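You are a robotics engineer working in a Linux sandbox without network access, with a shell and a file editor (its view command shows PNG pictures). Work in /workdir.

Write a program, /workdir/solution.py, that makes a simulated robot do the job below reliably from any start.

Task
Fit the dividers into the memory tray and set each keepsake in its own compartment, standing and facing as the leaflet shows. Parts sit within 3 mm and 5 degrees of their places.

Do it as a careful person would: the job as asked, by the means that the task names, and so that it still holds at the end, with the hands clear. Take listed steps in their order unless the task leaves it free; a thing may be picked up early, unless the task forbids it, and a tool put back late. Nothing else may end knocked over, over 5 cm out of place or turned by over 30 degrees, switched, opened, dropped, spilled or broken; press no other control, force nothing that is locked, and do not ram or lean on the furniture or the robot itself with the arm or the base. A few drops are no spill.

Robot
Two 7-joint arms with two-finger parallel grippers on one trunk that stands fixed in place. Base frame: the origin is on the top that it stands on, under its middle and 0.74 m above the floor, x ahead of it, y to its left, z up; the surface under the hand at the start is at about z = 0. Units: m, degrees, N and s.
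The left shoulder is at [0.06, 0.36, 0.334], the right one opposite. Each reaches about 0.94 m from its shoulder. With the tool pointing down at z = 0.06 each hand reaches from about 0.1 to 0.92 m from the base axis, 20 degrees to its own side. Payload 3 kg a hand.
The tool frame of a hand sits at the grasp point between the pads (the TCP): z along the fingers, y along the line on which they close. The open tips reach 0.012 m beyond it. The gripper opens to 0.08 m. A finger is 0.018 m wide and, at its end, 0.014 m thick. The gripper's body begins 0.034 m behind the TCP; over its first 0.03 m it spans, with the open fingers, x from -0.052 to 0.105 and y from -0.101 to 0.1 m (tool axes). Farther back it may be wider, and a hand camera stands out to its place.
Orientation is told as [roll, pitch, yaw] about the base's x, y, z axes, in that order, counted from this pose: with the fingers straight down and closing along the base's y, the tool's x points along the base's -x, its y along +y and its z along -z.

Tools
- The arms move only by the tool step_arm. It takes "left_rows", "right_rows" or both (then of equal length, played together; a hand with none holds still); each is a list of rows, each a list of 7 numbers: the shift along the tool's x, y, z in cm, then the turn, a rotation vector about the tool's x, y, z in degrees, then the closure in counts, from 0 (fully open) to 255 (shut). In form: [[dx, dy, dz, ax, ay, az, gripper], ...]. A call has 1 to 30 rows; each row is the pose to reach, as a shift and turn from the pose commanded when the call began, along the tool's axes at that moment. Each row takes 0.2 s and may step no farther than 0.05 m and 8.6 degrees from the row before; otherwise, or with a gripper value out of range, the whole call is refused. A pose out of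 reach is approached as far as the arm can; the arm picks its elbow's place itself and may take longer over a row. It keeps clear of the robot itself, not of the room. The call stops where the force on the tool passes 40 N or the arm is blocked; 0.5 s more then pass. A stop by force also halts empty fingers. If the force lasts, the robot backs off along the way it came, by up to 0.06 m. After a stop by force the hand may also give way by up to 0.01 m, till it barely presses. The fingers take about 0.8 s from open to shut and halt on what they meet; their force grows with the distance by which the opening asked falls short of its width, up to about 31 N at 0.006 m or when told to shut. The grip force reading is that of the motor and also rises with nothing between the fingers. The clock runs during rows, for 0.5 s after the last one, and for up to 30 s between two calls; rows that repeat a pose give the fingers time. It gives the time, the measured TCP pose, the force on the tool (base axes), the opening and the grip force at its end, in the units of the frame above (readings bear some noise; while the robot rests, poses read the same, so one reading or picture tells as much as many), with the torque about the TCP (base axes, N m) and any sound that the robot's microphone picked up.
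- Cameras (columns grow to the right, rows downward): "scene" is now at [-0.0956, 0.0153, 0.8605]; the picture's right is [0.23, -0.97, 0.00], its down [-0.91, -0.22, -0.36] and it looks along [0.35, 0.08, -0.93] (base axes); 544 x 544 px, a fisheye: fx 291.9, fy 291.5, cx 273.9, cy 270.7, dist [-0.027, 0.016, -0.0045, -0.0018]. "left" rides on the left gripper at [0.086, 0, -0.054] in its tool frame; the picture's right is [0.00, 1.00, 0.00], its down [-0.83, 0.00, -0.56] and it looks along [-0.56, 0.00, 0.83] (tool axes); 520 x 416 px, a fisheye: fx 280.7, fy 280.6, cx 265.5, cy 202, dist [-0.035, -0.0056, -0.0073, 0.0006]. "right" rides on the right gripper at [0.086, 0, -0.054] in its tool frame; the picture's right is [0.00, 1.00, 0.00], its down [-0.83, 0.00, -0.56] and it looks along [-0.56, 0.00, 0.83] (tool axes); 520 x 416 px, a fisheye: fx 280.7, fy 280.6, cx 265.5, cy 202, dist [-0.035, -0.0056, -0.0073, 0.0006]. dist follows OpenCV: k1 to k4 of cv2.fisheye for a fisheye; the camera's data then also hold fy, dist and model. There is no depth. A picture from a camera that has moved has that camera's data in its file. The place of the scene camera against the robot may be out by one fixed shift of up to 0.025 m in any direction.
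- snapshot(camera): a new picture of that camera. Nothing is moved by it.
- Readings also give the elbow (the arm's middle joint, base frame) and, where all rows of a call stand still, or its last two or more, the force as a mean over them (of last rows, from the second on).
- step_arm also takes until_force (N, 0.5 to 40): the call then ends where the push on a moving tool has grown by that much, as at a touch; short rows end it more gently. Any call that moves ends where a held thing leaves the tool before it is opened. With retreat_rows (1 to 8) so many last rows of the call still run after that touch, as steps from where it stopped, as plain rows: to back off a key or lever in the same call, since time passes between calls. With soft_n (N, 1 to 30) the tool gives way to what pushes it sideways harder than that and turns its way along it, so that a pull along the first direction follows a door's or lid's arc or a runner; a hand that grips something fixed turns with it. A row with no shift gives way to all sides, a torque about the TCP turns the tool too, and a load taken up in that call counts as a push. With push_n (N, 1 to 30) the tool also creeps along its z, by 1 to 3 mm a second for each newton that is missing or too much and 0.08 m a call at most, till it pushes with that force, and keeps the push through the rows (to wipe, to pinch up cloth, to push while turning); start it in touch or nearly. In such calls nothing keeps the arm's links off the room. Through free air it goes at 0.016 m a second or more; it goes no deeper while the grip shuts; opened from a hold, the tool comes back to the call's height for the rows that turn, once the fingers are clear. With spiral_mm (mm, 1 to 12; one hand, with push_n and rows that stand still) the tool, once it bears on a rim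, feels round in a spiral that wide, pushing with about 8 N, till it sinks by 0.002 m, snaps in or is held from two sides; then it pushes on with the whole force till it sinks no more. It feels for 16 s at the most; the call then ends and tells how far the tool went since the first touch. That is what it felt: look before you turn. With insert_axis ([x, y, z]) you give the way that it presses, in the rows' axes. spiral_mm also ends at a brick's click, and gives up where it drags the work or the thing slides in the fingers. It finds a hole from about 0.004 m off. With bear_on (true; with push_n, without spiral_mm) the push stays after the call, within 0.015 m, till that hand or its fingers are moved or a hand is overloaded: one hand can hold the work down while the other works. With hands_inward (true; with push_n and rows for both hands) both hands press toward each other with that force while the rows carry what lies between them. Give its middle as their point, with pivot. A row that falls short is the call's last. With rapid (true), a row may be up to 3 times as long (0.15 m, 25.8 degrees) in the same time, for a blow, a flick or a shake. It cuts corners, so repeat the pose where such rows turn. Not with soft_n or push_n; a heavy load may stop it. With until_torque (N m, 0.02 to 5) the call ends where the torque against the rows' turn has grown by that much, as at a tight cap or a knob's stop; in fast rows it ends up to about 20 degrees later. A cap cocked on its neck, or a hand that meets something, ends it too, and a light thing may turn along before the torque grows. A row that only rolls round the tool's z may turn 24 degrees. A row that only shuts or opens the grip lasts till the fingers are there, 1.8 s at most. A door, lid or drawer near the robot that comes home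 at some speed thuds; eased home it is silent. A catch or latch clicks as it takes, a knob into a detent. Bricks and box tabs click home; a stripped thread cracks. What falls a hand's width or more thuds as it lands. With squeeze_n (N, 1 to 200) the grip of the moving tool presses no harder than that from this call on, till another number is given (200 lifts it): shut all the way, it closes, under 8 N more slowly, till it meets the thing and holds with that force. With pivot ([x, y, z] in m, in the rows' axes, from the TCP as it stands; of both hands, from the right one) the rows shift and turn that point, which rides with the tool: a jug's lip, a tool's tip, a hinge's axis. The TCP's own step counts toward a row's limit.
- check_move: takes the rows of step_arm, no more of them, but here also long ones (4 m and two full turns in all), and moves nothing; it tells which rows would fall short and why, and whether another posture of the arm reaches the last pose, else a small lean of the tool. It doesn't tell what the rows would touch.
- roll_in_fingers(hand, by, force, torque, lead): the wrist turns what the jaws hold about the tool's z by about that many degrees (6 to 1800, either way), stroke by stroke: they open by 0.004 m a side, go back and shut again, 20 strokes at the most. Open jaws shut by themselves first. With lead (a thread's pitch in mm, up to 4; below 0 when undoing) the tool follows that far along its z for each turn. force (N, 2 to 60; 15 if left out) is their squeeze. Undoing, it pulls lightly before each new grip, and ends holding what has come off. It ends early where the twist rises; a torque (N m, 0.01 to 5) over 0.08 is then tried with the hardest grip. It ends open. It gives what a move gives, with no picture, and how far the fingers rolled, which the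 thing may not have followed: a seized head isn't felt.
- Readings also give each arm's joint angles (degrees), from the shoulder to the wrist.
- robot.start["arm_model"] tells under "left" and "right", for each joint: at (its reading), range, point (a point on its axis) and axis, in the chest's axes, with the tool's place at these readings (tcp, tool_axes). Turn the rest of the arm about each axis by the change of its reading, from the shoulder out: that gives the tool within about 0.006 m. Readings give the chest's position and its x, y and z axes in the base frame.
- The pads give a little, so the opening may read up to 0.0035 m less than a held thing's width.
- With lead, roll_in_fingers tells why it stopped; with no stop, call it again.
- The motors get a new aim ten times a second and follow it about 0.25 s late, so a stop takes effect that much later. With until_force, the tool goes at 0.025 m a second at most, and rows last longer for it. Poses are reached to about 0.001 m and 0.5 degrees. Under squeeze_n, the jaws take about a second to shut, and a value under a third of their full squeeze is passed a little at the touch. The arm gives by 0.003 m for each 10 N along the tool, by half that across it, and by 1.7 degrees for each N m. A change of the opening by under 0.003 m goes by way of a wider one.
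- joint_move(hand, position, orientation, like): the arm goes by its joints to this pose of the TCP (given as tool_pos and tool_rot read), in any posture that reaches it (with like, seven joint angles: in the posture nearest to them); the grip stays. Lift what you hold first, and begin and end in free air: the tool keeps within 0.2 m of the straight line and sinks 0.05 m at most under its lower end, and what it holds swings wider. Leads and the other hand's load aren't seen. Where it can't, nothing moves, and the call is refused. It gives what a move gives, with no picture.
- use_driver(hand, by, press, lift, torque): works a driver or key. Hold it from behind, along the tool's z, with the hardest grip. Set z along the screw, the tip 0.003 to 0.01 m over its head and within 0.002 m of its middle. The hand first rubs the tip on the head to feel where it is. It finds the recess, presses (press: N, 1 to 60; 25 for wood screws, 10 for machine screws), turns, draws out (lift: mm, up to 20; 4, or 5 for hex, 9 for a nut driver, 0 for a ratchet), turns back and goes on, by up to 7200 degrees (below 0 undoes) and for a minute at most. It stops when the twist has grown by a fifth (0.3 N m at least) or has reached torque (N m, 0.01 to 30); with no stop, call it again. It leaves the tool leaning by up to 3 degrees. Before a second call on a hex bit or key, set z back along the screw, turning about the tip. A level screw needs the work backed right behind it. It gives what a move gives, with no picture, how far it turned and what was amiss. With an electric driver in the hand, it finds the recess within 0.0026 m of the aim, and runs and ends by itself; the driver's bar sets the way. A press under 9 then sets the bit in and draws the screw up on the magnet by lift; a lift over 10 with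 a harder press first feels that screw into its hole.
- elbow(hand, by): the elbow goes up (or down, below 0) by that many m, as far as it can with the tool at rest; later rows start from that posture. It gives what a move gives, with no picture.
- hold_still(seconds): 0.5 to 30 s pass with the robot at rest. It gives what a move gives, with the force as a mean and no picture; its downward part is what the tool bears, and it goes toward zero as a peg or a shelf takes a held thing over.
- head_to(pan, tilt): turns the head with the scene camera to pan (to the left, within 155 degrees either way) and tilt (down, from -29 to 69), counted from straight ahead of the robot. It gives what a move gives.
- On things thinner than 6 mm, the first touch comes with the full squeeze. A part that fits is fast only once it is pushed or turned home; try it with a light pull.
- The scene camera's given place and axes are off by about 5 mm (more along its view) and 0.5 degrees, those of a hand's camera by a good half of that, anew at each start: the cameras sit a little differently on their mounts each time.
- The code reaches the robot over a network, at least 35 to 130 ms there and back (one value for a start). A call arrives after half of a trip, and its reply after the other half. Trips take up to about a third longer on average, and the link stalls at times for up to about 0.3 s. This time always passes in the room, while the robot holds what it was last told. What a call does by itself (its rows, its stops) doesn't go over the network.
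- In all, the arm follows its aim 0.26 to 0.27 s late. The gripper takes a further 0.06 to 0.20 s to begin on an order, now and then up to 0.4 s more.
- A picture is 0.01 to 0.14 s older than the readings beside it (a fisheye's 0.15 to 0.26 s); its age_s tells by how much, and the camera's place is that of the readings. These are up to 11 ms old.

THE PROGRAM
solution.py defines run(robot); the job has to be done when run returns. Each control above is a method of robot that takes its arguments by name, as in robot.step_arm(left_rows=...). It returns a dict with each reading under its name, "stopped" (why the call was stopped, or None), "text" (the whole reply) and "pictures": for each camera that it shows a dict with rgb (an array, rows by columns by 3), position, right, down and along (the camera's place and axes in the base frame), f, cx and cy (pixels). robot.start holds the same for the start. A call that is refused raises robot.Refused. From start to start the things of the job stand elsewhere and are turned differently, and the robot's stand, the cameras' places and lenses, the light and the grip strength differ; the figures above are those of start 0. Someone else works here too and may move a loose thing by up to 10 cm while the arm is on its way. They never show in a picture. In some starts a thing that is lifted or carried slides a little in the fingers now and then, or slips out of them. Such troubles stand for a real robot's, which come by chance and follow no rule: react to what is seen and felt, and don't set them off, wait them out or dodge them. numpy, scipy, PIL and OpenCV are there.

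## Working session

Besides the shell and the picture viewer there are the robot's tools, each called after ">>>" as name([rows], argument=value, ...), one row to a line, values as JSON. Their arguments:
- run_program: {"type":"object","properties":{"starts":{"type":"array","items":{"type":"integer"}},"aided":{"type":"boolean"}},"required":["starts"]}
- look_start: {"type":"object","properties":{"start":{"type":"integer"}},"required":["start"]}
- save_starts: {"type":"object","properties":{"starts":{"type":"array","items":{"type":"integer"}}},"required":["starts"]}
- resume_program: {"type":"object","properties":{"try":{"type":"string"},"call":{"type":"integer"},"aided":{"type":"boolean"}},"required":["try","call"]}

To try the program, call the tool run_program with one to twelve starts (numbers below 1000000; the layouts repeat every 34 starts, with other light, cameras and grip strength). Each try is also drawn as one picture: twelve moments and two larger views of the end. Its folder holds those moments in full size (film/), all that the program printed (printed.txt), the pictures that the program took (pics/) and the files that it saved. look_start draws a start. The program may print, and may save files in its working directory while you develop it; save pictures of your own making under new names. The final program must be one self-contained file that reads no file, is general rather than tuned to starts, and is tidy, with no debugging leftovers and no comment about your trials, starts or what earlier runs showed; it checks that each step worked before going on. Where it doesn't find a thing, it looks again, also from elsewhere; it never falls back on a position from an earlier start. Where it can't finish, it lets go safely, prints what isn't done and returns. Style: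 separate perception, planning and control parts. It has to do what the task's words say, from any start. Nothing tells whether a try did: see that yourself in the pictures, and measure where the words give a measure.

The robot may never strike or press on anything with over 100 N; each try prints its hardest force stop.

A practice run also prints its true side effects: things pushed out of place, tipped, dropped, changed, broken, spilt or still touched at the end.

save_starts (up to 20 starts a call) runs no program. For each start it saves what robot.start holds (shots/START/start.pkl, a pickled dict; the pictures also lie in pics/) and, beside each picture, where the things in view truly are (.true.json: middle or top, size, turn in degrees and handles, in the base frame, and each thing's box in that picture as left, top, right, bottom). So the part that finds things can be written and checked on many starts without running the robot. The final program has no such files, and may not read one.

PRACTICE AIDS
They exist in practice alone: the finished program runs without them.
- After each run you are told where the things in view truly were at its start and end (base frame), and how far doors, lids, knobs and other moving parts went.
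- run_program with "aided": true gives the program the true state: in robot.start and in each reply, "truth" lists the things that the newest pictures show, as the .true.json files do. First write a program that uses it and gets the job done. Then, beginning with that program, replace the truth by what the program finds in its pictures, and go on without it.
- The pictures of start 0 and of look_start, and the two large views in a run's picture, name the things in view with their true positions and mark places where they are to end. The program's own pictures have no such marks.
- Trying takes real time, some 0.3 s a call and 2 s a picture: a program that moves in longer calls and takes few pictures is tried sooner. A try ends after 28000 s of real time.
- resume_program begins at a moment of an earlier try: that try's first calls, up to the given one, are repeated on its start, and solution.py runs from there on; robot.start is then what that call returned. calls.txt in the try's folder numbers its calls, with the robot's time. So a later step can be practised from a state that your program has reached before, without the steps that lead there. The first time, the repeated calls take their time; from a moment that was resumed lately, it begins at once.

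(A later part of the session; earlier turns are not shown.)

```bash
cd /workdir && for d in runs/022*; do echo == $d; cat $d/notes.txt | cut -c1-200 | head -120; done 2>/dev/null | head -300
```

```text
== runs/022_start36
[17] 3 calibrated 0.9 [0.3252 0.1846] -92.87 [0.5052 0.5371 0.8123] [ 0.1631  0.1068 -0.0045]
[33] 4 calibrated 0.91 [0.325  0.1846] -92.89 [-1.234  -5.1611 -1.0706] [ 0.1299 -0.1809 -0.1033]
[40]   see long divider [479.2 481.2   6. ] 83.24 c3.1 v0.95 e0.88
[40] long divider left 9.2 True Grip(width=4, tips=11, angle=0, x=93, y=0, cost=6) 15
[43]   see long divider [479.2 482.3   6. ] 83.25 c2.8 v0.57 e0.98
[46]   see long divider [479.3 482.2   6. ] 83.28 c2.9 v0.57 e0.96
[50]   gripped 0.003 4 [-0.9 -1.6 -1.5]
[57]   tray [325.  184.5] -92.93 0.94
[60]    stop: stopped in row 22 (left hand): the force on the tool changed by as much as was asked; the commanded pose now l
[61]    level [ 0.3  6.3 23.4  0.3  7.1 23.4] [ 0.1 -0.6  0.2] [-0.01 -0.04  0.01]
[64]    over [ 1.3  0.2 26.3  1.   0.  37.8] [-0.7 -0.4 -0.6] [ 0.   -0.03  0.  ]
[65]    end0 0 [ 1.8 -0.3 20.3  1.6 -1.1 31.8] [-0.2 -0.1  0.5] [ 0.01 -0.01 -0.04]
[66]    over [-1.8 -0.5 17.8 -1.9 -1.2 26.2] [ 1.8 -0.6  0.3] [ 0.03 -0.06 -0.03]
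[67]    end1 0 [-1.8 -0.2 17.5 -1.8 -0.4 19.3] [-1.2 -0.2 -0.2] [ 0.01 -0.01 -0.02]
[68]    stop: stopped in row 22 (left hand): the force on the tool changed by as much as was asked; the commanded pose now l
[69]    home [-0.8 -0.5  0.4 -0.8 -0.7  0.4] [-1.3  0.7  0.4] [-0.03 -0.03 -0.01]
[78]   tray [324.8 184.6] -93.01 0.92
[78]   error long divider [ 0.2 -0.3  0. ] [0. 0. 0.] 0.55 0.86
[84]   see long divider [438.4 486.    6. ] 83.04 c2.9 v1.00 e0.87
[84] long divider left 8.9 True Grip(width=4, tips=11, angle=0, x=0, y=0, cost=0) 0
[87]   see long divider [437.9 486.9   6. ] 83.01 c3.1 v0.90 e0.98
[90]   see long divider [437.6 485.5   6. ] -96.98 c2.8 v0.86 e0.96
[94]   gripped 0.0036 4 [-0.2 -3.   1.3]
[98]    joint_move refused [ -8.8   9.8  45.7 148.6  42.9 -13.3 -88.9] [-11.  14.  53. 148.  94. -21. -53.]
[102]   tray [325.  184.9] -92.95 0.89
[105]    stop: stopped in row 23 (left hand): the force on the tool changed by as much as was asked; the commanded pose now l
[106]    level [ 0.3  6.8 24.   0.3  6.1 23.6] [ 0.5 -0.6 -0.7] [-0.01  0.03  0.03]
[109]    over [ 2.4 -0.5 26.3  2.1  0.1 38.6] [ 0.6  0.8 -0.4] [-0.05  0.03  0.  ]
[110]    end0 0 [ 1.9 -0.9 19.   1.6 -1.1 31.7] [ 0.5  1.2 -0.3] [ 0.02 -0.01 -0.09]
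[111]    over [-1.1 -0.6 17.8 -1.3  0.9 26.2] [ 2.1  0.9 -0.2] [ 0.01 -0.05 -0.04]
[112]    end1 0 [-1.9 -1.1 19.  -2.  -0.5 20.4] [0.3 0.3 0.5] [ 0.03 -0.04  0.01]
[113]    stop: stopped in row 23 (left hand): the force on the tool changed by as much as was asked; the commanded pose now l
[114]    home [-0.7 -1.2  0.2 -0.7 -0.5 -0.2] [-2.4  0.5  0.8] [ 0.   -0.07  0.02]
[124]   tray [324.4 185. ] -92.93 0.91
[124]   error long divider [ 0.4 -0.3  0. ] [ 0.  0. -0.] 0.9 0.79
[130]   see short divider [308.5 502.4   6. ] 83.08 c1.9 v0.92 e0.58
[130] short divider right 7.7 True Grip(width=4, tips=11, angle=0, x=-62, y=0, cost=3) 15
[137]   see short divider [307.6 502.6   6. ] 83.02 c2.2 v1.00 e0.93
[140]   see short divider [308.6 508.6   6. ] 82.89 c2.4 v1.00 e0.91
[144]   gripped 0.0034 4 [-0.   0.3 -0.9]
[150]   tray [324.2 185.4] -92.97 0.76
[153]    stop: stopped in row 25 (right hand): the force on the tool changed by as much as was asked; the commanded pose now 
[154]    level [-0.   7.7 23.6 -0.   7.3 23.6] [ 0.5 -0.2  0.8] [-0.02 -0.03  0.01]
[157]    over [ 2.4  0.2 27.7  2.1 -0.2 39. ] [0.3 0.2 0.1] [ 0.03 -0.02  0.  ]
[158]    end0 0 [ 2.1  0.2 20.8  1.8 -0.2 32.1] [-0.1 -0.5  0. ] [0.01 0.02 0.  ]
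[159]    over [ 0.1  0.3 18.5 -0.1 -0.4 26.5] [ 3.9 -0.6  0.9] [-0.01  0.04  0.03]
[160]    end1 0 [-0.5  0.5 18.4 -0.5  0.1 20.4] [1.1 0.2 0.4] [0.04 0.06 0.  ]
[161]    stop: stopped in row 24 (right hand): the force on the tool changed by as much as was asked; the commanded pose now 
[162]    home [-0.6  0.5 -0.1 -0.6 -0.5  0.3] [ 0.5 -0.5  0.4] [-0.01  0.03  0.02]
[168]   tray [324.2 185. ] -92.84 0.87
[168]   error short divider [0.1 0.3 0. ] [ 0.   0.  -0.3] 0.96 0.94
[174]   see short divider [350.1 495.8   6. ] 82.56 c2.7 v0.92 e0.70
[174] short divider left 7.5 True Grip(width=4, tips=11, angle=0, x=-8, y=0, cost=0) 0
[177]   see short divider [349.4 497.3   6. ] 82.59 c2.6 v1.00 e0.99
[180]   see short divider [349.5 497.2   6. ] -97.47 c2.7 v1.00 e0.99
[184]   gripped 0.003 4 [ 0.4  0.5 -1.3]
[190]   tray [323.9 185. ] -92.81 0.86
[193]    stop: stopped in row 23 (left hand): the force on the tool changed by as much as was asked; the commanded pose now l
[194]    level [ 0.3  7.3 23.4  0.3  7.3 23.4] [-0.1 -0.6  0.3] [ 0.03 -0.01 -0.01]
[197]    over [ 2.4  0.6 28.4  2.   1.  40.3] [ 0.1  0.2 -0.2] [ 0.01 -0.02 -0.03]
[198]    end0 0 [ 2.5  0.3 21.6  2.1  1.  33.8] [-1.2 -0.6 -0.5] [-0.02  0.01 -0.02]
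[199]    over [-0.   0.2 20.2 -0.2  0.5 28.1] [ 0.1  0.4 -0.3] [ 0.   -0.04  0.  ]
[200]    end1 0 [-0.4  0.9 21.  -0.4  1.  22.7] [-2.5 -0.   0.5] [-0.03 -0.08 -0.04]
[201]    stop: stopped in row 7 (left hand): the force on the tool changed by as much as was asked; the commanded pose now li
[202]    home [-1.   0.8 17.9 -1.   0.8 18.9] [-1.3  1.1  0.7] [ 0.01 -0.04 -0.02]
[204]    stop: stopped in row 7 (left hand): the force on the tool changed by as much as was asked; the commanded pose now li
[205]    home [ 0.2 -0.1 10.2  0.2 -0.  10.9] [ 0.6  0.3 -0.5] [ 0.02 -0.02 -0.01]
[207]    stop: stopped in row 12 (left hand): the force on the tool changed by as much as was asked; the commanded pose now l
[208]    home [ 0.3 -0.9  1.1  0.3 -1.2  0.1] [ 0.2 -0.2  1.6] [-0.04  0.17 -0.08]
[217]   tray [325.8 183.6] -92.81 0.84
[217]   error short divider [ 0.  -0.2  0. ] [ 0.  0. -0.] 0.96 0.88
[223]   see short divider [391.9 491.3   6. ] 82.74 c2.7 v0.91 e0.69
[223] short divider left 5.7 True Grip(width=4, tips=11, angle=0, x=-8, y=0, cost=0) 0
[226]   see short divider [391.4 491.9   6. ] 82.7 c2.7 v1.00 e0.99
[229]   see short divider [391.2 491.9   6. ] -97.35 c2.7 v1.00 e0.99
[233]   gripped 0.0032 4 [ 1.2 -1.  -0.2]
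[239]   tray [326.  183.8] -92.83 0.83
[242]    stop: stopped in row 24 (left hand): the force on the tool changed by as much as was asked; the commanded pose now l
[243]    level [ 0.2  7.  23.2  0.2  7.1 23.2] [-0.6 -0.3  0.9] [0.01 0.07 0.  ]
[246]    over [ 1.8 -0.  26.5  1.3 -0.3 40.1] [-0.1  0.4  0.6] [-0.01 -0.   -0.01]
[247]    end0 0 [ 2.6 -0.2 19.5  2.1 -0.5 33.1] [-0.4  0.1 -0.3] [-0.02 -0.03  0.  ]
[248]    over [-0.7  0.6 18.2 -1.   0.7 28.5] [-0.5 -0.   0.3] [0.03 0.01 0.04]
[249]    end1 0 [-1.1 -0.1 18.4 -1.2 -0.3 22.1] [0.8 0.6 0. ] [ 0.   -0.05 -0.04]
[250]    stop: stopped in row 23 (left hand): the force on the tool changed by as much as was asked; the commanded pose now l
[251]    home [ 0.  -0.2 -0.2  0.  -0.1  0.8] [0.1 0.7 0.5] [0.01 0.15 0.01]
[260]   tray [326.1 183.8] -92.79 0.87
[260]   error short divider [-0.1 -0.6  0. ] [ 0.   0.  -0.1] 0.99 0.9
[260] beach hut right 2.3 True Grip(width=28, tips=26, angle=0, x=0, y=0, cost=0) 0
[263]   see beach hut [283.4   8.8   0. ] -68.41 c4.7 v1.00 e0.75
[266]   see beach hut [283.3   8.7   0. ] -68.2 c4.7 v1.00 e0.93
[270]   gripped 0.0268 28 [-0.3  0.3 -1.2]
[271]   ref [-0.2  0.2  0. ] -1.2
[276]   tray [325.9 184. ] -92.76 0.87
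[276]   held [ 0.1 -0.2  0. ] [-0.  -1.1 -0. ] 0.81 0.81
[279]   tray [326.  184.1] -92.76 0.76
[279]   held [ 0.  -0.1 -0.1] [ 0.  -1.2  0. ] 0.76 0.76
[281]   tray [325.9 184.1] -92.7 0.69
[281]   held [ 0.1 -0.1  0. ] [ 0.  -1.2 -0. ] 0.75 0.69 0.73 0.69
[283]    stop: stopped in row 7 (right hand): the force on the tool changed by as much as was asked; the commanded pose now l
[284]   down 0.0 [ 0.6  0.7 -0.1]
[288]   tray [326.  183.8] -92.73 0.85
[288]   error beach hut [-0.  -0.8  0. ] [0.  0.  0.8] 0.94 0.94
[288] beach hut right 2.5 True Grip(width=28, tips=26, angle=0, x=0, y=0, cost=0) 0
[291]   see beach hut [320.8  91.1  10. ] 87.84 c4.5 v1.00 e0.96
[294]   see beach hut [320.5  90.9  10. ] 87.75 c4.3 v0.99 e0.98
[298]   gripped 0.0263 28 [ 0.1  0.7 -1.4]
[299]   ref [-0.   0.1 -0. ] -0.2
[303]   tray [326.  183.7] -92.81 0.88
[303]   held [-0.5 -0.   0.2] [ 0.  -0.1 -0.1] 0.88 0.9
[306]   tray [325.8 183.8] -92.75 0.76
[306]   held [-0.4  0.1  0.3] [ 0.  -0.1 -0.1] 0.97 0.99
[309]   tray [325.3 184.5] -92.53 0.73
[309]   held [-0.4  0.1  0.2] [ 0.  -0.1 -0.1] 0.91 0.91
[312]    stop: stopped in row 7 (right hand): the force on the tool changed by as much as was asked; the commanded pose now l
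[313]   down 0.0 [ 0.4 -0.2 -0.3]
[317]   tray [325.7 183.6] -92.78 0.87
[317]   error beach hut [-0.3 -0.1  0. ] [0.  0.  0.1] 0.88 0.88
[317] done True
== runs/022_start38
[18] 3 calibrated 0.91 [0.3723 0.2103] 171.85 [ 1.2938 -0.2313 -3.9067] [-0.2908  0.3056 -0.2661]
[34] 4 calibrated 0.88 [0.3724 0.2103] 171.79 [-1.6756  3.5912 -1.5146] [-0.3028  0.0926 -0.2687]
[41]   see long divider [363.1 569.7   6. ] 110.15 c3.0 v0.93 e0.78
[41] long divider left 6.5 True Grip(width=4, tips=11, angle=0, x=0, y=0, cost=0) 0
[45]   see long divider [363.3 568.8   6. ] 110.11 c2.9 v0.91 e0.97
[48]   see long divider [362.4 570.5   6. ] 110.14 c2.9 v0.88 e0.98
[52]   gripped 0.0036 4 [ 0.8 -1.1 -1.2]
[58]   tray [372.4 210.7] 171.83 0.9
[61]    stop: stopped in row 23 (left hand): the force on the tool changed by as much as was asked; the commanded pose now l
[62]    level [ 0.5  6.3 23.5  0.5  7.1 23.1] [-0.2  0.4  1.5] [ 0.01 -0.08  0.02]
[65]    over [ 1.7  0.  26.8  1.4 -1.  37.8] [-0.5 -0.3  0.1] [-0.01 -0.    0.01]
[66]    end0 0 [ 1.6  0.7 20.5  1.4 -0.3 31.9] [-0.3 -0.7  0. ] [0.02 0.01 0.05]
[67]    over [-1.6  1.1 19.6 -1.7  1.  26.6] [ 1.7 -1.4 -0.7] [-0.02 -0.02  0.08]
[68]    end1 0 [-1.6  0.3 18.6 -1.6 -0.3 17.8] [ 0.6 -0.5 -1.4] [-0.03  0.03  0.01]
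[69]    stop: stopped in row 16 (left hand): the force on the tool changed by as much as was asked; the commanded pose now l
[70]    home [-0.6 -0.3  5.6 -0.6 -0.9  5.2] [-1.1 -0.4 -1.2] [ 0.02 -0.02 -0.02]
[72]    stop: stopped in row 7 (left hand): the force on the tool changed by as much as was asked; the commanded pose now li
[73]    home [ 0.2  0.2  0.3  0.2 -0.4 -0.1] [-0.1 -0.   0.3] [ 0.01 -0.02  0.  ]
[82]   tray [371.9 210.7] 171.71 0.86
[82]   error long divider [0.5 0.  0. ] [0. 0. 0.] 0.76 0.74
[88]   see long divider [403.2 584.1   6. ] 110.14 c3.0 v0.93 e0.84
[88] long divider left 5.5 True Grip(width=4, tips=11, angle=0, x=0, y=0, cost=0) 0
[91]   see long divider [404.2 582.4   6. ] 110.07 c3.1 v0.93 e0.99
[94]   see long divider [404.4 581.6   6. ] -69.94 c3.2 v0.90 e0.96
[98]   width 0.0174 4
[99] long divider: the fingers didn't close on it
[103]   see long divider [403.7 584.5   6. ] -69.79 c2.9 v0.94 e0.87
[103] long divider left 5.5 True Grip(width=4, tips=11, angle=0, x=0, y=0, cost=0) 0
[106]   see long divider [404.2 584.9   6. ] -69.91 c3.0 v0.92 e0.98
[109]   see long divider [405.4 580.8   6. ] -69.85 c3.2 v0.89 e0.97
[113]   gripped 0.0038 4 [ 0.6 -0.9 -0.2]
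[119]   tray [372.  210.7] 171.76 0.94
[122]    stop: stopped in row 23 (left hand): the force on the tool changed by as much as was asked; the commanded pose now l
[123]    level [-0.6  7.7 23.7 -0.6  7.5 23.3] [ 0.3 -0.5 -0.4] [-0.04 -0.05 -0.01]
[126]    over [ 1.7  0.1 26.4  1.5 -0.2 37.8] [-0.7  1.1  0.3] [-0.    0.03 -0.01]
[127]    end0 0 [ 2.   0.3 19.5  1.8  0.1 30.9] [-0.3 -1.4 -1.3] [ 0.    0.   -0.03]
[128]    over [-0.7  0.  17.  -0.9 -0.7 26.2] [3.5 0.2 1.1] [ 0.01  0.03 -0.02]
[129]    end1 0 [-1.4  0.  17.8 -1.4  0.2 20.8] [-0.4 -0.5 -0.4] [-0.    0.03  0.01]
[130]    stop: stopped in row 10 (left hand): the force on the tool changed by as much as was asked; the commanded pose now l
[131]    home [-1.5  0.3  9.3 -1.5 -0.  11.5] [ 2.2 -0.3  0.6] [-0.01  0.04 -0.04]
[133]    stop: stopped in row 12 (left hand): the force on the tool changed by as much as was asked; the commanded pose now l
[134]    home [-0.5  0.3  0.2 -0.5  0.   0.2] [-0.2  1.1  0.8] [-0.04  0.07  0.03]
[143]   tray [372.8 210.5] 171.64 0.84
[143]   error long divider [0.2 0.4 0. ] [ 0.  0. -0.] 0.83 0.84
[149]   see short divider [245.8 526.2   6. ] 110.22 c2.4 v0.91 e0.74
[149] short divider left 9.5 True Grip(width=4, tips=11, angle=0, x=-8, y=0, cost=0) 0
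[154]   see short divider [246.1 525.7   6. ] 110.18 c2.7 v1.00 e0.99
[157]   see short divider [246.5 526.1   6. ] -69.85 c2.9 v1.00 e0.98
[161]   gripped 0.0032 4 [-1.3  0.2  1.7]
[164]    joint_move refused [   5.2   11.2  -56.5  153.1 -155.1  -22.6   36.1] [  12.    9.  -39.  154. -103.   -8.   -2.]
[165]    travel: the left arm didn't get where it was sent
[170]   tray [373.2 210.5] 171.69 0.91
[173]    stop: stopped in row 23 (left hand): the force on the tool changed by as much as was asked; the commanded pose now l
[174]    level [-0.4  7.1 23.7 -0.4  6.8 24.1] [0.2 0.  1.2] [0.03 0.09 0.02]
[177]    over [ 2.1 -0.8 26.8  1.8 -0.7 38.7] [0.6 0.7 1. ] [ 0.04 -0.   -0.01]
[178]    end0 0 [ 3.3 -0.4 21.2  3.  -0.7 33.1] [ 3.  -0.3  0.9] [-0.01  0.03  0.  ]
[179]    over [-0.8 -0.2 19.7 -1.  -0.5 28.3] [-0.2 -1.  -0.9] [0.05 0.01 0.02]
[180]    end1 0 [-1.   0.4 19.1 -1.1  0.4 21.7] [-2.5  0.1  1.8] [ 0.03 -0.18 -0.01]
[181]    end1 2 [-0.4 -0.9 18.4 -0.4 -1.2 18. ] [-0.9  0.5  0.5] [ 0.01 -0.02  0.  ]
[182]    stop: stopped in row 23 (left hand): the force on the tool changed by as much as was asked; the commanded pose now l
[183]    home [ 0.5 -0.2  0.3  0.5 -0.5 -0.7] [-0.2 -0.5  1.1] [-0.02  0.12  0.03]
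[192]   tray [372.4 209.8] 171.37 0.89
[192]   error short divider [-0.   0.2  0. ] [0.  0.  0.2] 0.95 0.95
[198]   see short divider [285.9 540.7   6. ] 110.26 c2.2 v0.96 e0.88
[198] short divider left 9.7 True Grip(width=4, tips=11, angle=0, x=-62, y=0, cost=3) 15
[201]   see short divider [286.5 539.3   6. ] 110.06 c2.8 v1.00 e0.99
[204]   see short divider [285.5 540.6   6. ] -69.96 c2.9 v1.00 e0.99
[208]   gripped 0.0033 4 [-0.  -0.6 -1.8]
[214]   tray [372.8 209.6] 171.5 0.77
[217]    stop: stopped in row 23 (left hand): the force on the tool changed by as much as was asked; the commanded pose now l
[218]    level [-0.6  7.8 23.3 -0.6  7.8 23.7] [-0.1 -0.8  0. ] [0.03 0.03 0.  ]
[221]    over [ 2.   0.8 27.   1.6  0.6 39. ] [-0.5 -0.4 -0.2] [-0.01  0.02 -0.01]
[222]    end0 0 [ 1.8  0.4 20.9  1.4  0.4 32.9] [-0.8  0.2  0.1] [-0.02 -0.02  0.03]
[223]    over [-1.   0.3 19.2 -1.1  0.2 26.4] [ 2.6 -0.8 -0.2] [-0.01 -0.04  0.01]
[224]    end1 0 [-1.7 -0.8 19.2 -1.7 -0.8 20.2] [ 2.1  2.1 -0.2] [ 0.04 -0.05  0.03]
[225]    stop: stopped in row 22 (left hand): the force on the tool changed by as much as was asked; the commanded pose now l
[226]    home [-0.8  0.   0.2 -0.8 -0.1  0.9] [0.5 0.5 0.4] [0.   0.05 0.01]
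[235]   tray [372.2 210.5] 171.48 0.82
[235]   error short divider [-0.   0.5  0. ] [0. 0. 0.] 0.83 0.9
[241]   see short divider [324.5 554.8   6. ] 110.29 c2.6 v0.91 e0.73
[241] short divider left 9.9 True Grip(width=4, tips=11, angle=0, x=-62, y=0, cost=3) 30
[245]   see short divider [324.3 554.6   6. ] 110.15 c2.7 v1.00 e0.99
[248]   see short divider [325.4 553.    6. ] -69.75 c2.6 v1.00 e1.00
[252]   gripped 0.0031 4 [-0.4  2.  -0.7]
[258]   tray [372.5 210.5] 171.52 0.76
[261]    stop: stopped in row 22 (left hand): the force on the tool changed by as much as was asked; the commanded pose now l
[262]    level [ 0.2  8.2 23.6  0.2  8.5 23.6] [0.7 0.4 0.3] [0.01 0.01 0.03]
[265]    over [ 2.3 -1.1 27.   1.9 -1.3 38.9] [-0.2  0.1  0.3] [-0.01 -0.02 -0.01]
[266]    end0 0 [ 2.  -1.  22.4  1.7 -1.2 32.7] [-0.2  0.2  1.6] [0.   0.25 0.01]
[267]    end0 2 [ 3.2 -1.5 20.7  2.9 -1.8 31.9] [0.9 0.9 0.4] [-0.01  0.11  0.  ]
[268]    over [-0.8 -0.6 19.5 -0.9 -0.7 27.8] [-1.4  0.9  1.1] [ 0.01  0.21 -0.02]
[269]    end1 0 [ 0.3 -1.8 18.3  0.2 -1.3 21.9] [-0.3  3.6  0.9] [0.06 0.1  0.04]
[270]    stop: stopped in row 18 (left hand): the force on the tool changed by as much as was asked; the commanded pose now l
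[271]    home [-0.7  0.1  6.4 -0.7 -0.4  6.4] [0.7 1.4 0.5] [0.   0.19 0.06]
[272]    stop: stopped in row 3 (left hand): the force on the tool changed by as much as was asked; the commanded pose now li
[274]    stop: stopped in row 3 (left hand): the force on the tool changed by as much as was asked; the commanded pose now li
[275]    home [-0.   0.6  6.3 -0.  -0.3  6.6] [ 2.8 -1.   0.5] [-0.01 -0.02  0.  ]
[277]    stop: stopped in row 2 (left hand): the force on the tool changed by as much as was asked; the commanded pose now li
[278]    home [ 0.7 -0.5  6.1  0.7  0.3  6.1] [-0.3  0.4  0.8] [ 0.   -0.01  0.01]
[279]    stop: stopped in row 11 (left hand): the force on the tool changed by as much as was asked; the commanded pose now l
[281]    stop: stopped in row 6 (left hand): the force on the tool changed by as much as was asked; the commanded pose now li
[282]    home [-0.1 -0.2  0.2 -0.1 -0.6  1.5] [-4.3  2.3  1.7] [-0.01 -0.06 -0.06]
[291]   tray [372.2 210.9] 171.3 0.82
[291]   error short divider [3.1 0.5 8. ] [-0.   3.8  0.3] 0.95 0.95
[294]   see short divider [311.4 221.5  18. ] 81.71 c1.9 v0.97 e0.98
[294] short divider right 1.1 True Grip(width=4, tips=11, angle=0, x=-8, y=0, cost=0) 0
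[297]   see short divider [310.8 220.8  18. ] 81.33 c1.2 v1.00 e1.00
[300]   see short divider [311.1 221.   18. ] 81.4 c1.7 v1.00 e0.94
[304]   gripped 0.0031 4 [-2.3  1.7 -0.3]
[309]   tray [368.7 210.2] 171.5 0.79
[312]    stop: stopped in row 24 (right hand): the force on the tool changed by as much as was asked; the commanded pose now 
[313]    level [ 0.7  7.7 24.9  0.7  7.  25.2] [ 0.2 -0.6  0.4] [ 0.03 -0.06  0.01]
[316]    over [ 1.7  0.8 26.6  1.4  0.2 37.8] [ 1.2 -0.  -0.2] [-0.03 -0.    0.  ]
[317]    end0 0 [ 0.7 -0.2 21.2  0.3 -1.1 32.4] [-0.3 -0.8 -0.7] [ 0.01 -0.01 -0.02]
[318]    over [-1.1  0.3 18.9 -1.2 -0.3 26.9] [ 2.6  0.6 -0.7] [-0.06 -0.03 -0.03]
[319]    end1 0 [-2.5  0.  18.3 -2.5 -0.6 20. ] [ 1.   0.1 -0.2] [-0.    0.03 -0.01]
[320]    stop: stopped in row 22 (right hand): the force on the tool changed by as much as was asked; the commanded pose now 
[321]    home [-1.4  0.2 -0.4 -1.4 -0.5 -0. ] [1.2 0.1 1.2] [ 0.01 -0.02  0.01]
[327]   tray [368.5 211.3] 171.14 0.8
[327]   error short divider [-0. -0.  0.] [0.  0.  0.1] 0.99 0.93
== runs/022_start41
[13] 2 calibrated 0.95 [0.3052 0.1817] -176.65 [-0.357  -0.5967 -3.5396] [-0.3091 -0.1342 -0.0109]
[29] 4 calibrated 0.95 [0.3055 0.1807] -176.55 [-0.2353 -0.8593 -7.2445] [-0.0193 -0.03    0.0662]
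[36]   see long divider [400.7 520.3   6. ] 112.59 c3.1 v0.93 e0.86
[36] long divider left 6.2 True Grip(width=4, tips=11, angle=0, x=0, y=0, cost=0) 0
[39]   see long divider [401.3 518.    6. ] 112.53 c3.1 v0.93 e0.97
[42]   see long divider [400.5 519.7   6. ] -67.42 c3.0 v0.88 e0.97
[46]   gripped 0.0034 4 [ 2.3 -0.6 -0.9]
[52]   tray [304.9 179.8] -176.74 0.94
[55]    stop: stopped in row 22 (left hand): the force on the tool changed by as much as was asked; the commanded pose now l
[56]    level [ 0.   6.4 23.3  0.   7.5 23.3] [-0.  -0.1  1. ] [-0.01 -0.02  0.03]
[59]    over [ 1.8  0.1 27.2  1.5  0.7 39.1] [-0.1 -0.8 -0.1] [-0.01  0.    0.  ]
[60]    end0 0 [ 2.7 -0.6 22.2  2.5 -0.4 32.8] [ 3.6 -0.6  1.7] [ 0.02  0.15 -0.01]
[61]    end0 2 [ 2.2 -0.6 19.3  1.9  0.  31.2] [-0.1 -0.4  0.7] [-0.01 -0.04  0.01]
[62]    over [-1.1 -0.4 18.2 -1.3  0.3 27.8] [-0.1  0.1  0.4] [-0.02  0.   -0.02]
[63]    end1 0 [-1.2 -0.9 18.8 -1.3 -0.2 21.4] [-0.5 -1.4  0.1] [-0.   -0.01 -0.01]
[64]    stop: stopped in row 23 (left hand): the force on the tool changed by as much as was asked; the commanded pose now l
[65]    home [-0.8 -0.5 -0.7 -0.8  0.1  1.1] [-1.7 -1.   1.1] [ 0.02 -0.21 -0.03]
[74]   tray [305.4 180.7] -176.48 0.92
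[74]   error long divider [0.5 0.7 0. ] [ 0.  0. -0.] 0.94 0.95
[80]   see long divider [439.3 536.2   6. ] 112.56 c3.1 v0.93 e0.84
[80] long divider left 8.7 True Grip(width=4, tips=11, angle=0, x=0, y=0, cost=0) 0
[83]   see long divider [440.4 534.1   6. ] 112.51 c3.0 v0.93 e0.98
[86]   see long divider [440.2 533.5   6. ] -67.55 c3.0 v0.88 e0.96
[90]   gripped 0.0034 4 [ 0.4  0.5 -1.2]
[94]    joint_move refused [-26.5   8.4  15.  145.9  49.5   0.9 -92.3] [-25.  11.  27. 139.  95. -18. -89.]
[99]   tray [306.3 181.3] -176.63 0.95
[102]    stop: stopped in row 23 (left hand): the force on the tool changed by as much as was asked; the commanded pose now l
[103]    level [-0.1  7.5 23.6 -0.1  8.1 23.6] [ 0.7 -0.   0.4] [ 0.03 -0.21  0.04]
[106]    over [ 2.7 -0.3 27.3  2.5 -0.1 38.3] [ 0.4  0.1 -1. ] [-0.   -0.01 -0.02]
[107]    end0 0 [ 3.1 -0.3 20.7  2.9 -0.6 31.7] [ 0.5 -0.2  0.2] [-0.   -0.02 -0.1 ]
[108]    over [-0.2 -0.1 20.2 -0.3 -0.9 26.8] [ 4.1 -0.1 -0.3] [-0.03 -0.06  0.02]
[109]    end1 0 [-0.7  0.1 19.8 -0.7 -0.7 21.2] [0.2 0.7 1.8] [-0.02 -0.19  0.04]
[110]    end1 2 [-0.7  0.5 20.5 -0.7 -0.3 17.5] [-0.9 -0.4 -0.1] [-0.   -0.04  0.04]
[111]    stop: stopped in row 23 (left hand): the force on the tool changed by as much as was asked; the commanded pose now l
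[112]    home [ 0.1 -0.5  1.4  0.1 -0.8 -1.2] [-1.2 -0.1 -1.1] [ 0.07 -0.03  0.05]
[122]   tray [306.8 181.8] -176.63 0.93
[122]   error long divider [0.5 0.1 0. ] [ 0.   0.  -0.1] 0.94 0.89
[128]   see short divider [285.9 472.6   6. ] 112.43 c2.5 v0.91 e0.77
[128] short divider right 7.2 True Grip(width=4, tips=11, angle=0, x=-62, y=0, cost=3) 15
[135]   see short divider [284.4 473.    6. ] 112.48 c2.5 v1.00 e0.99
[138]   see short divider [284.5 473.5   6. ] 112.55 c2.5 v1.00 e0.99
[142]   gripped 0.0032 4 [-1.1 -0.5 -0.5]
[148]   tray [306.3 181.5] -176.6 0.8
[151]    stop: stopped in row 24 (right hand): the force on the tool changed by as much as was asked; the commanded pose now 
[152]    level [-0.5  6.7 23.9 -0.5  6.9 23.5] [-0.5 -0.7  1.2] [ 0.02 -0.02 -0.02]
[155]    over [ 1.3 -0.  26.7  0.9  0.1 39. ] [-0.6 -0.7 -0.4] [0.   0.02 0.01]
[156]    end0 0 [ 1.6 -0.2 20.8  1.2 -0.6 33.1] [-0.7  0.7 -0.5] [ 0.01 -0.04 -0.07]
[157]    over [-0.8  0.1 19.7 -1.  -0.3 28.4] [ 3.5 -0.4 -0.2] [0.   0.03 0.03]
[158]    end1 0 [-1.6  0.2 18.  -1.7  0.  20.3] [ 0.8  1.  -0.1] [ 0.03 -0.01  0.06]
[159]    stop: stopped in row 24 (right hand): the force on the tool changed by as much as was asked; the commanded pose now 
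[160]    home [-0.8  0.1 -0.6 -0.8  0.1 -0.2] [ 0.5 -0.4 -0.5] [ 0.02 -0.04  0.  ]
[166]   tray [306.4 182.5] -176.46 0.9
[166]   error short divider [-0. -0.  0.] [ 0.   0.  -0.1] 0.93 0.93
[172]   see short divider [324.3 488.8   6. ] 112.36 c2.7 v0.91 e0.84
[172] short divider right 9.6 True Grip(width=4, tips=11, angle=0, x=-62, y=0, cost=3) 30
[179]   see short divider [323.4 489.5   6. ] 112.43 c2.5 v1.00 e0.99
[182]   see short divider [323.1 489.8   6. ] 112.47 c2.5 v0.87 e0.97
[186]   gripped 0.0032 4 [ 0.7 -0.4  0.2]
[193]   tray [306.4 181.9] -176.4 0.78
```

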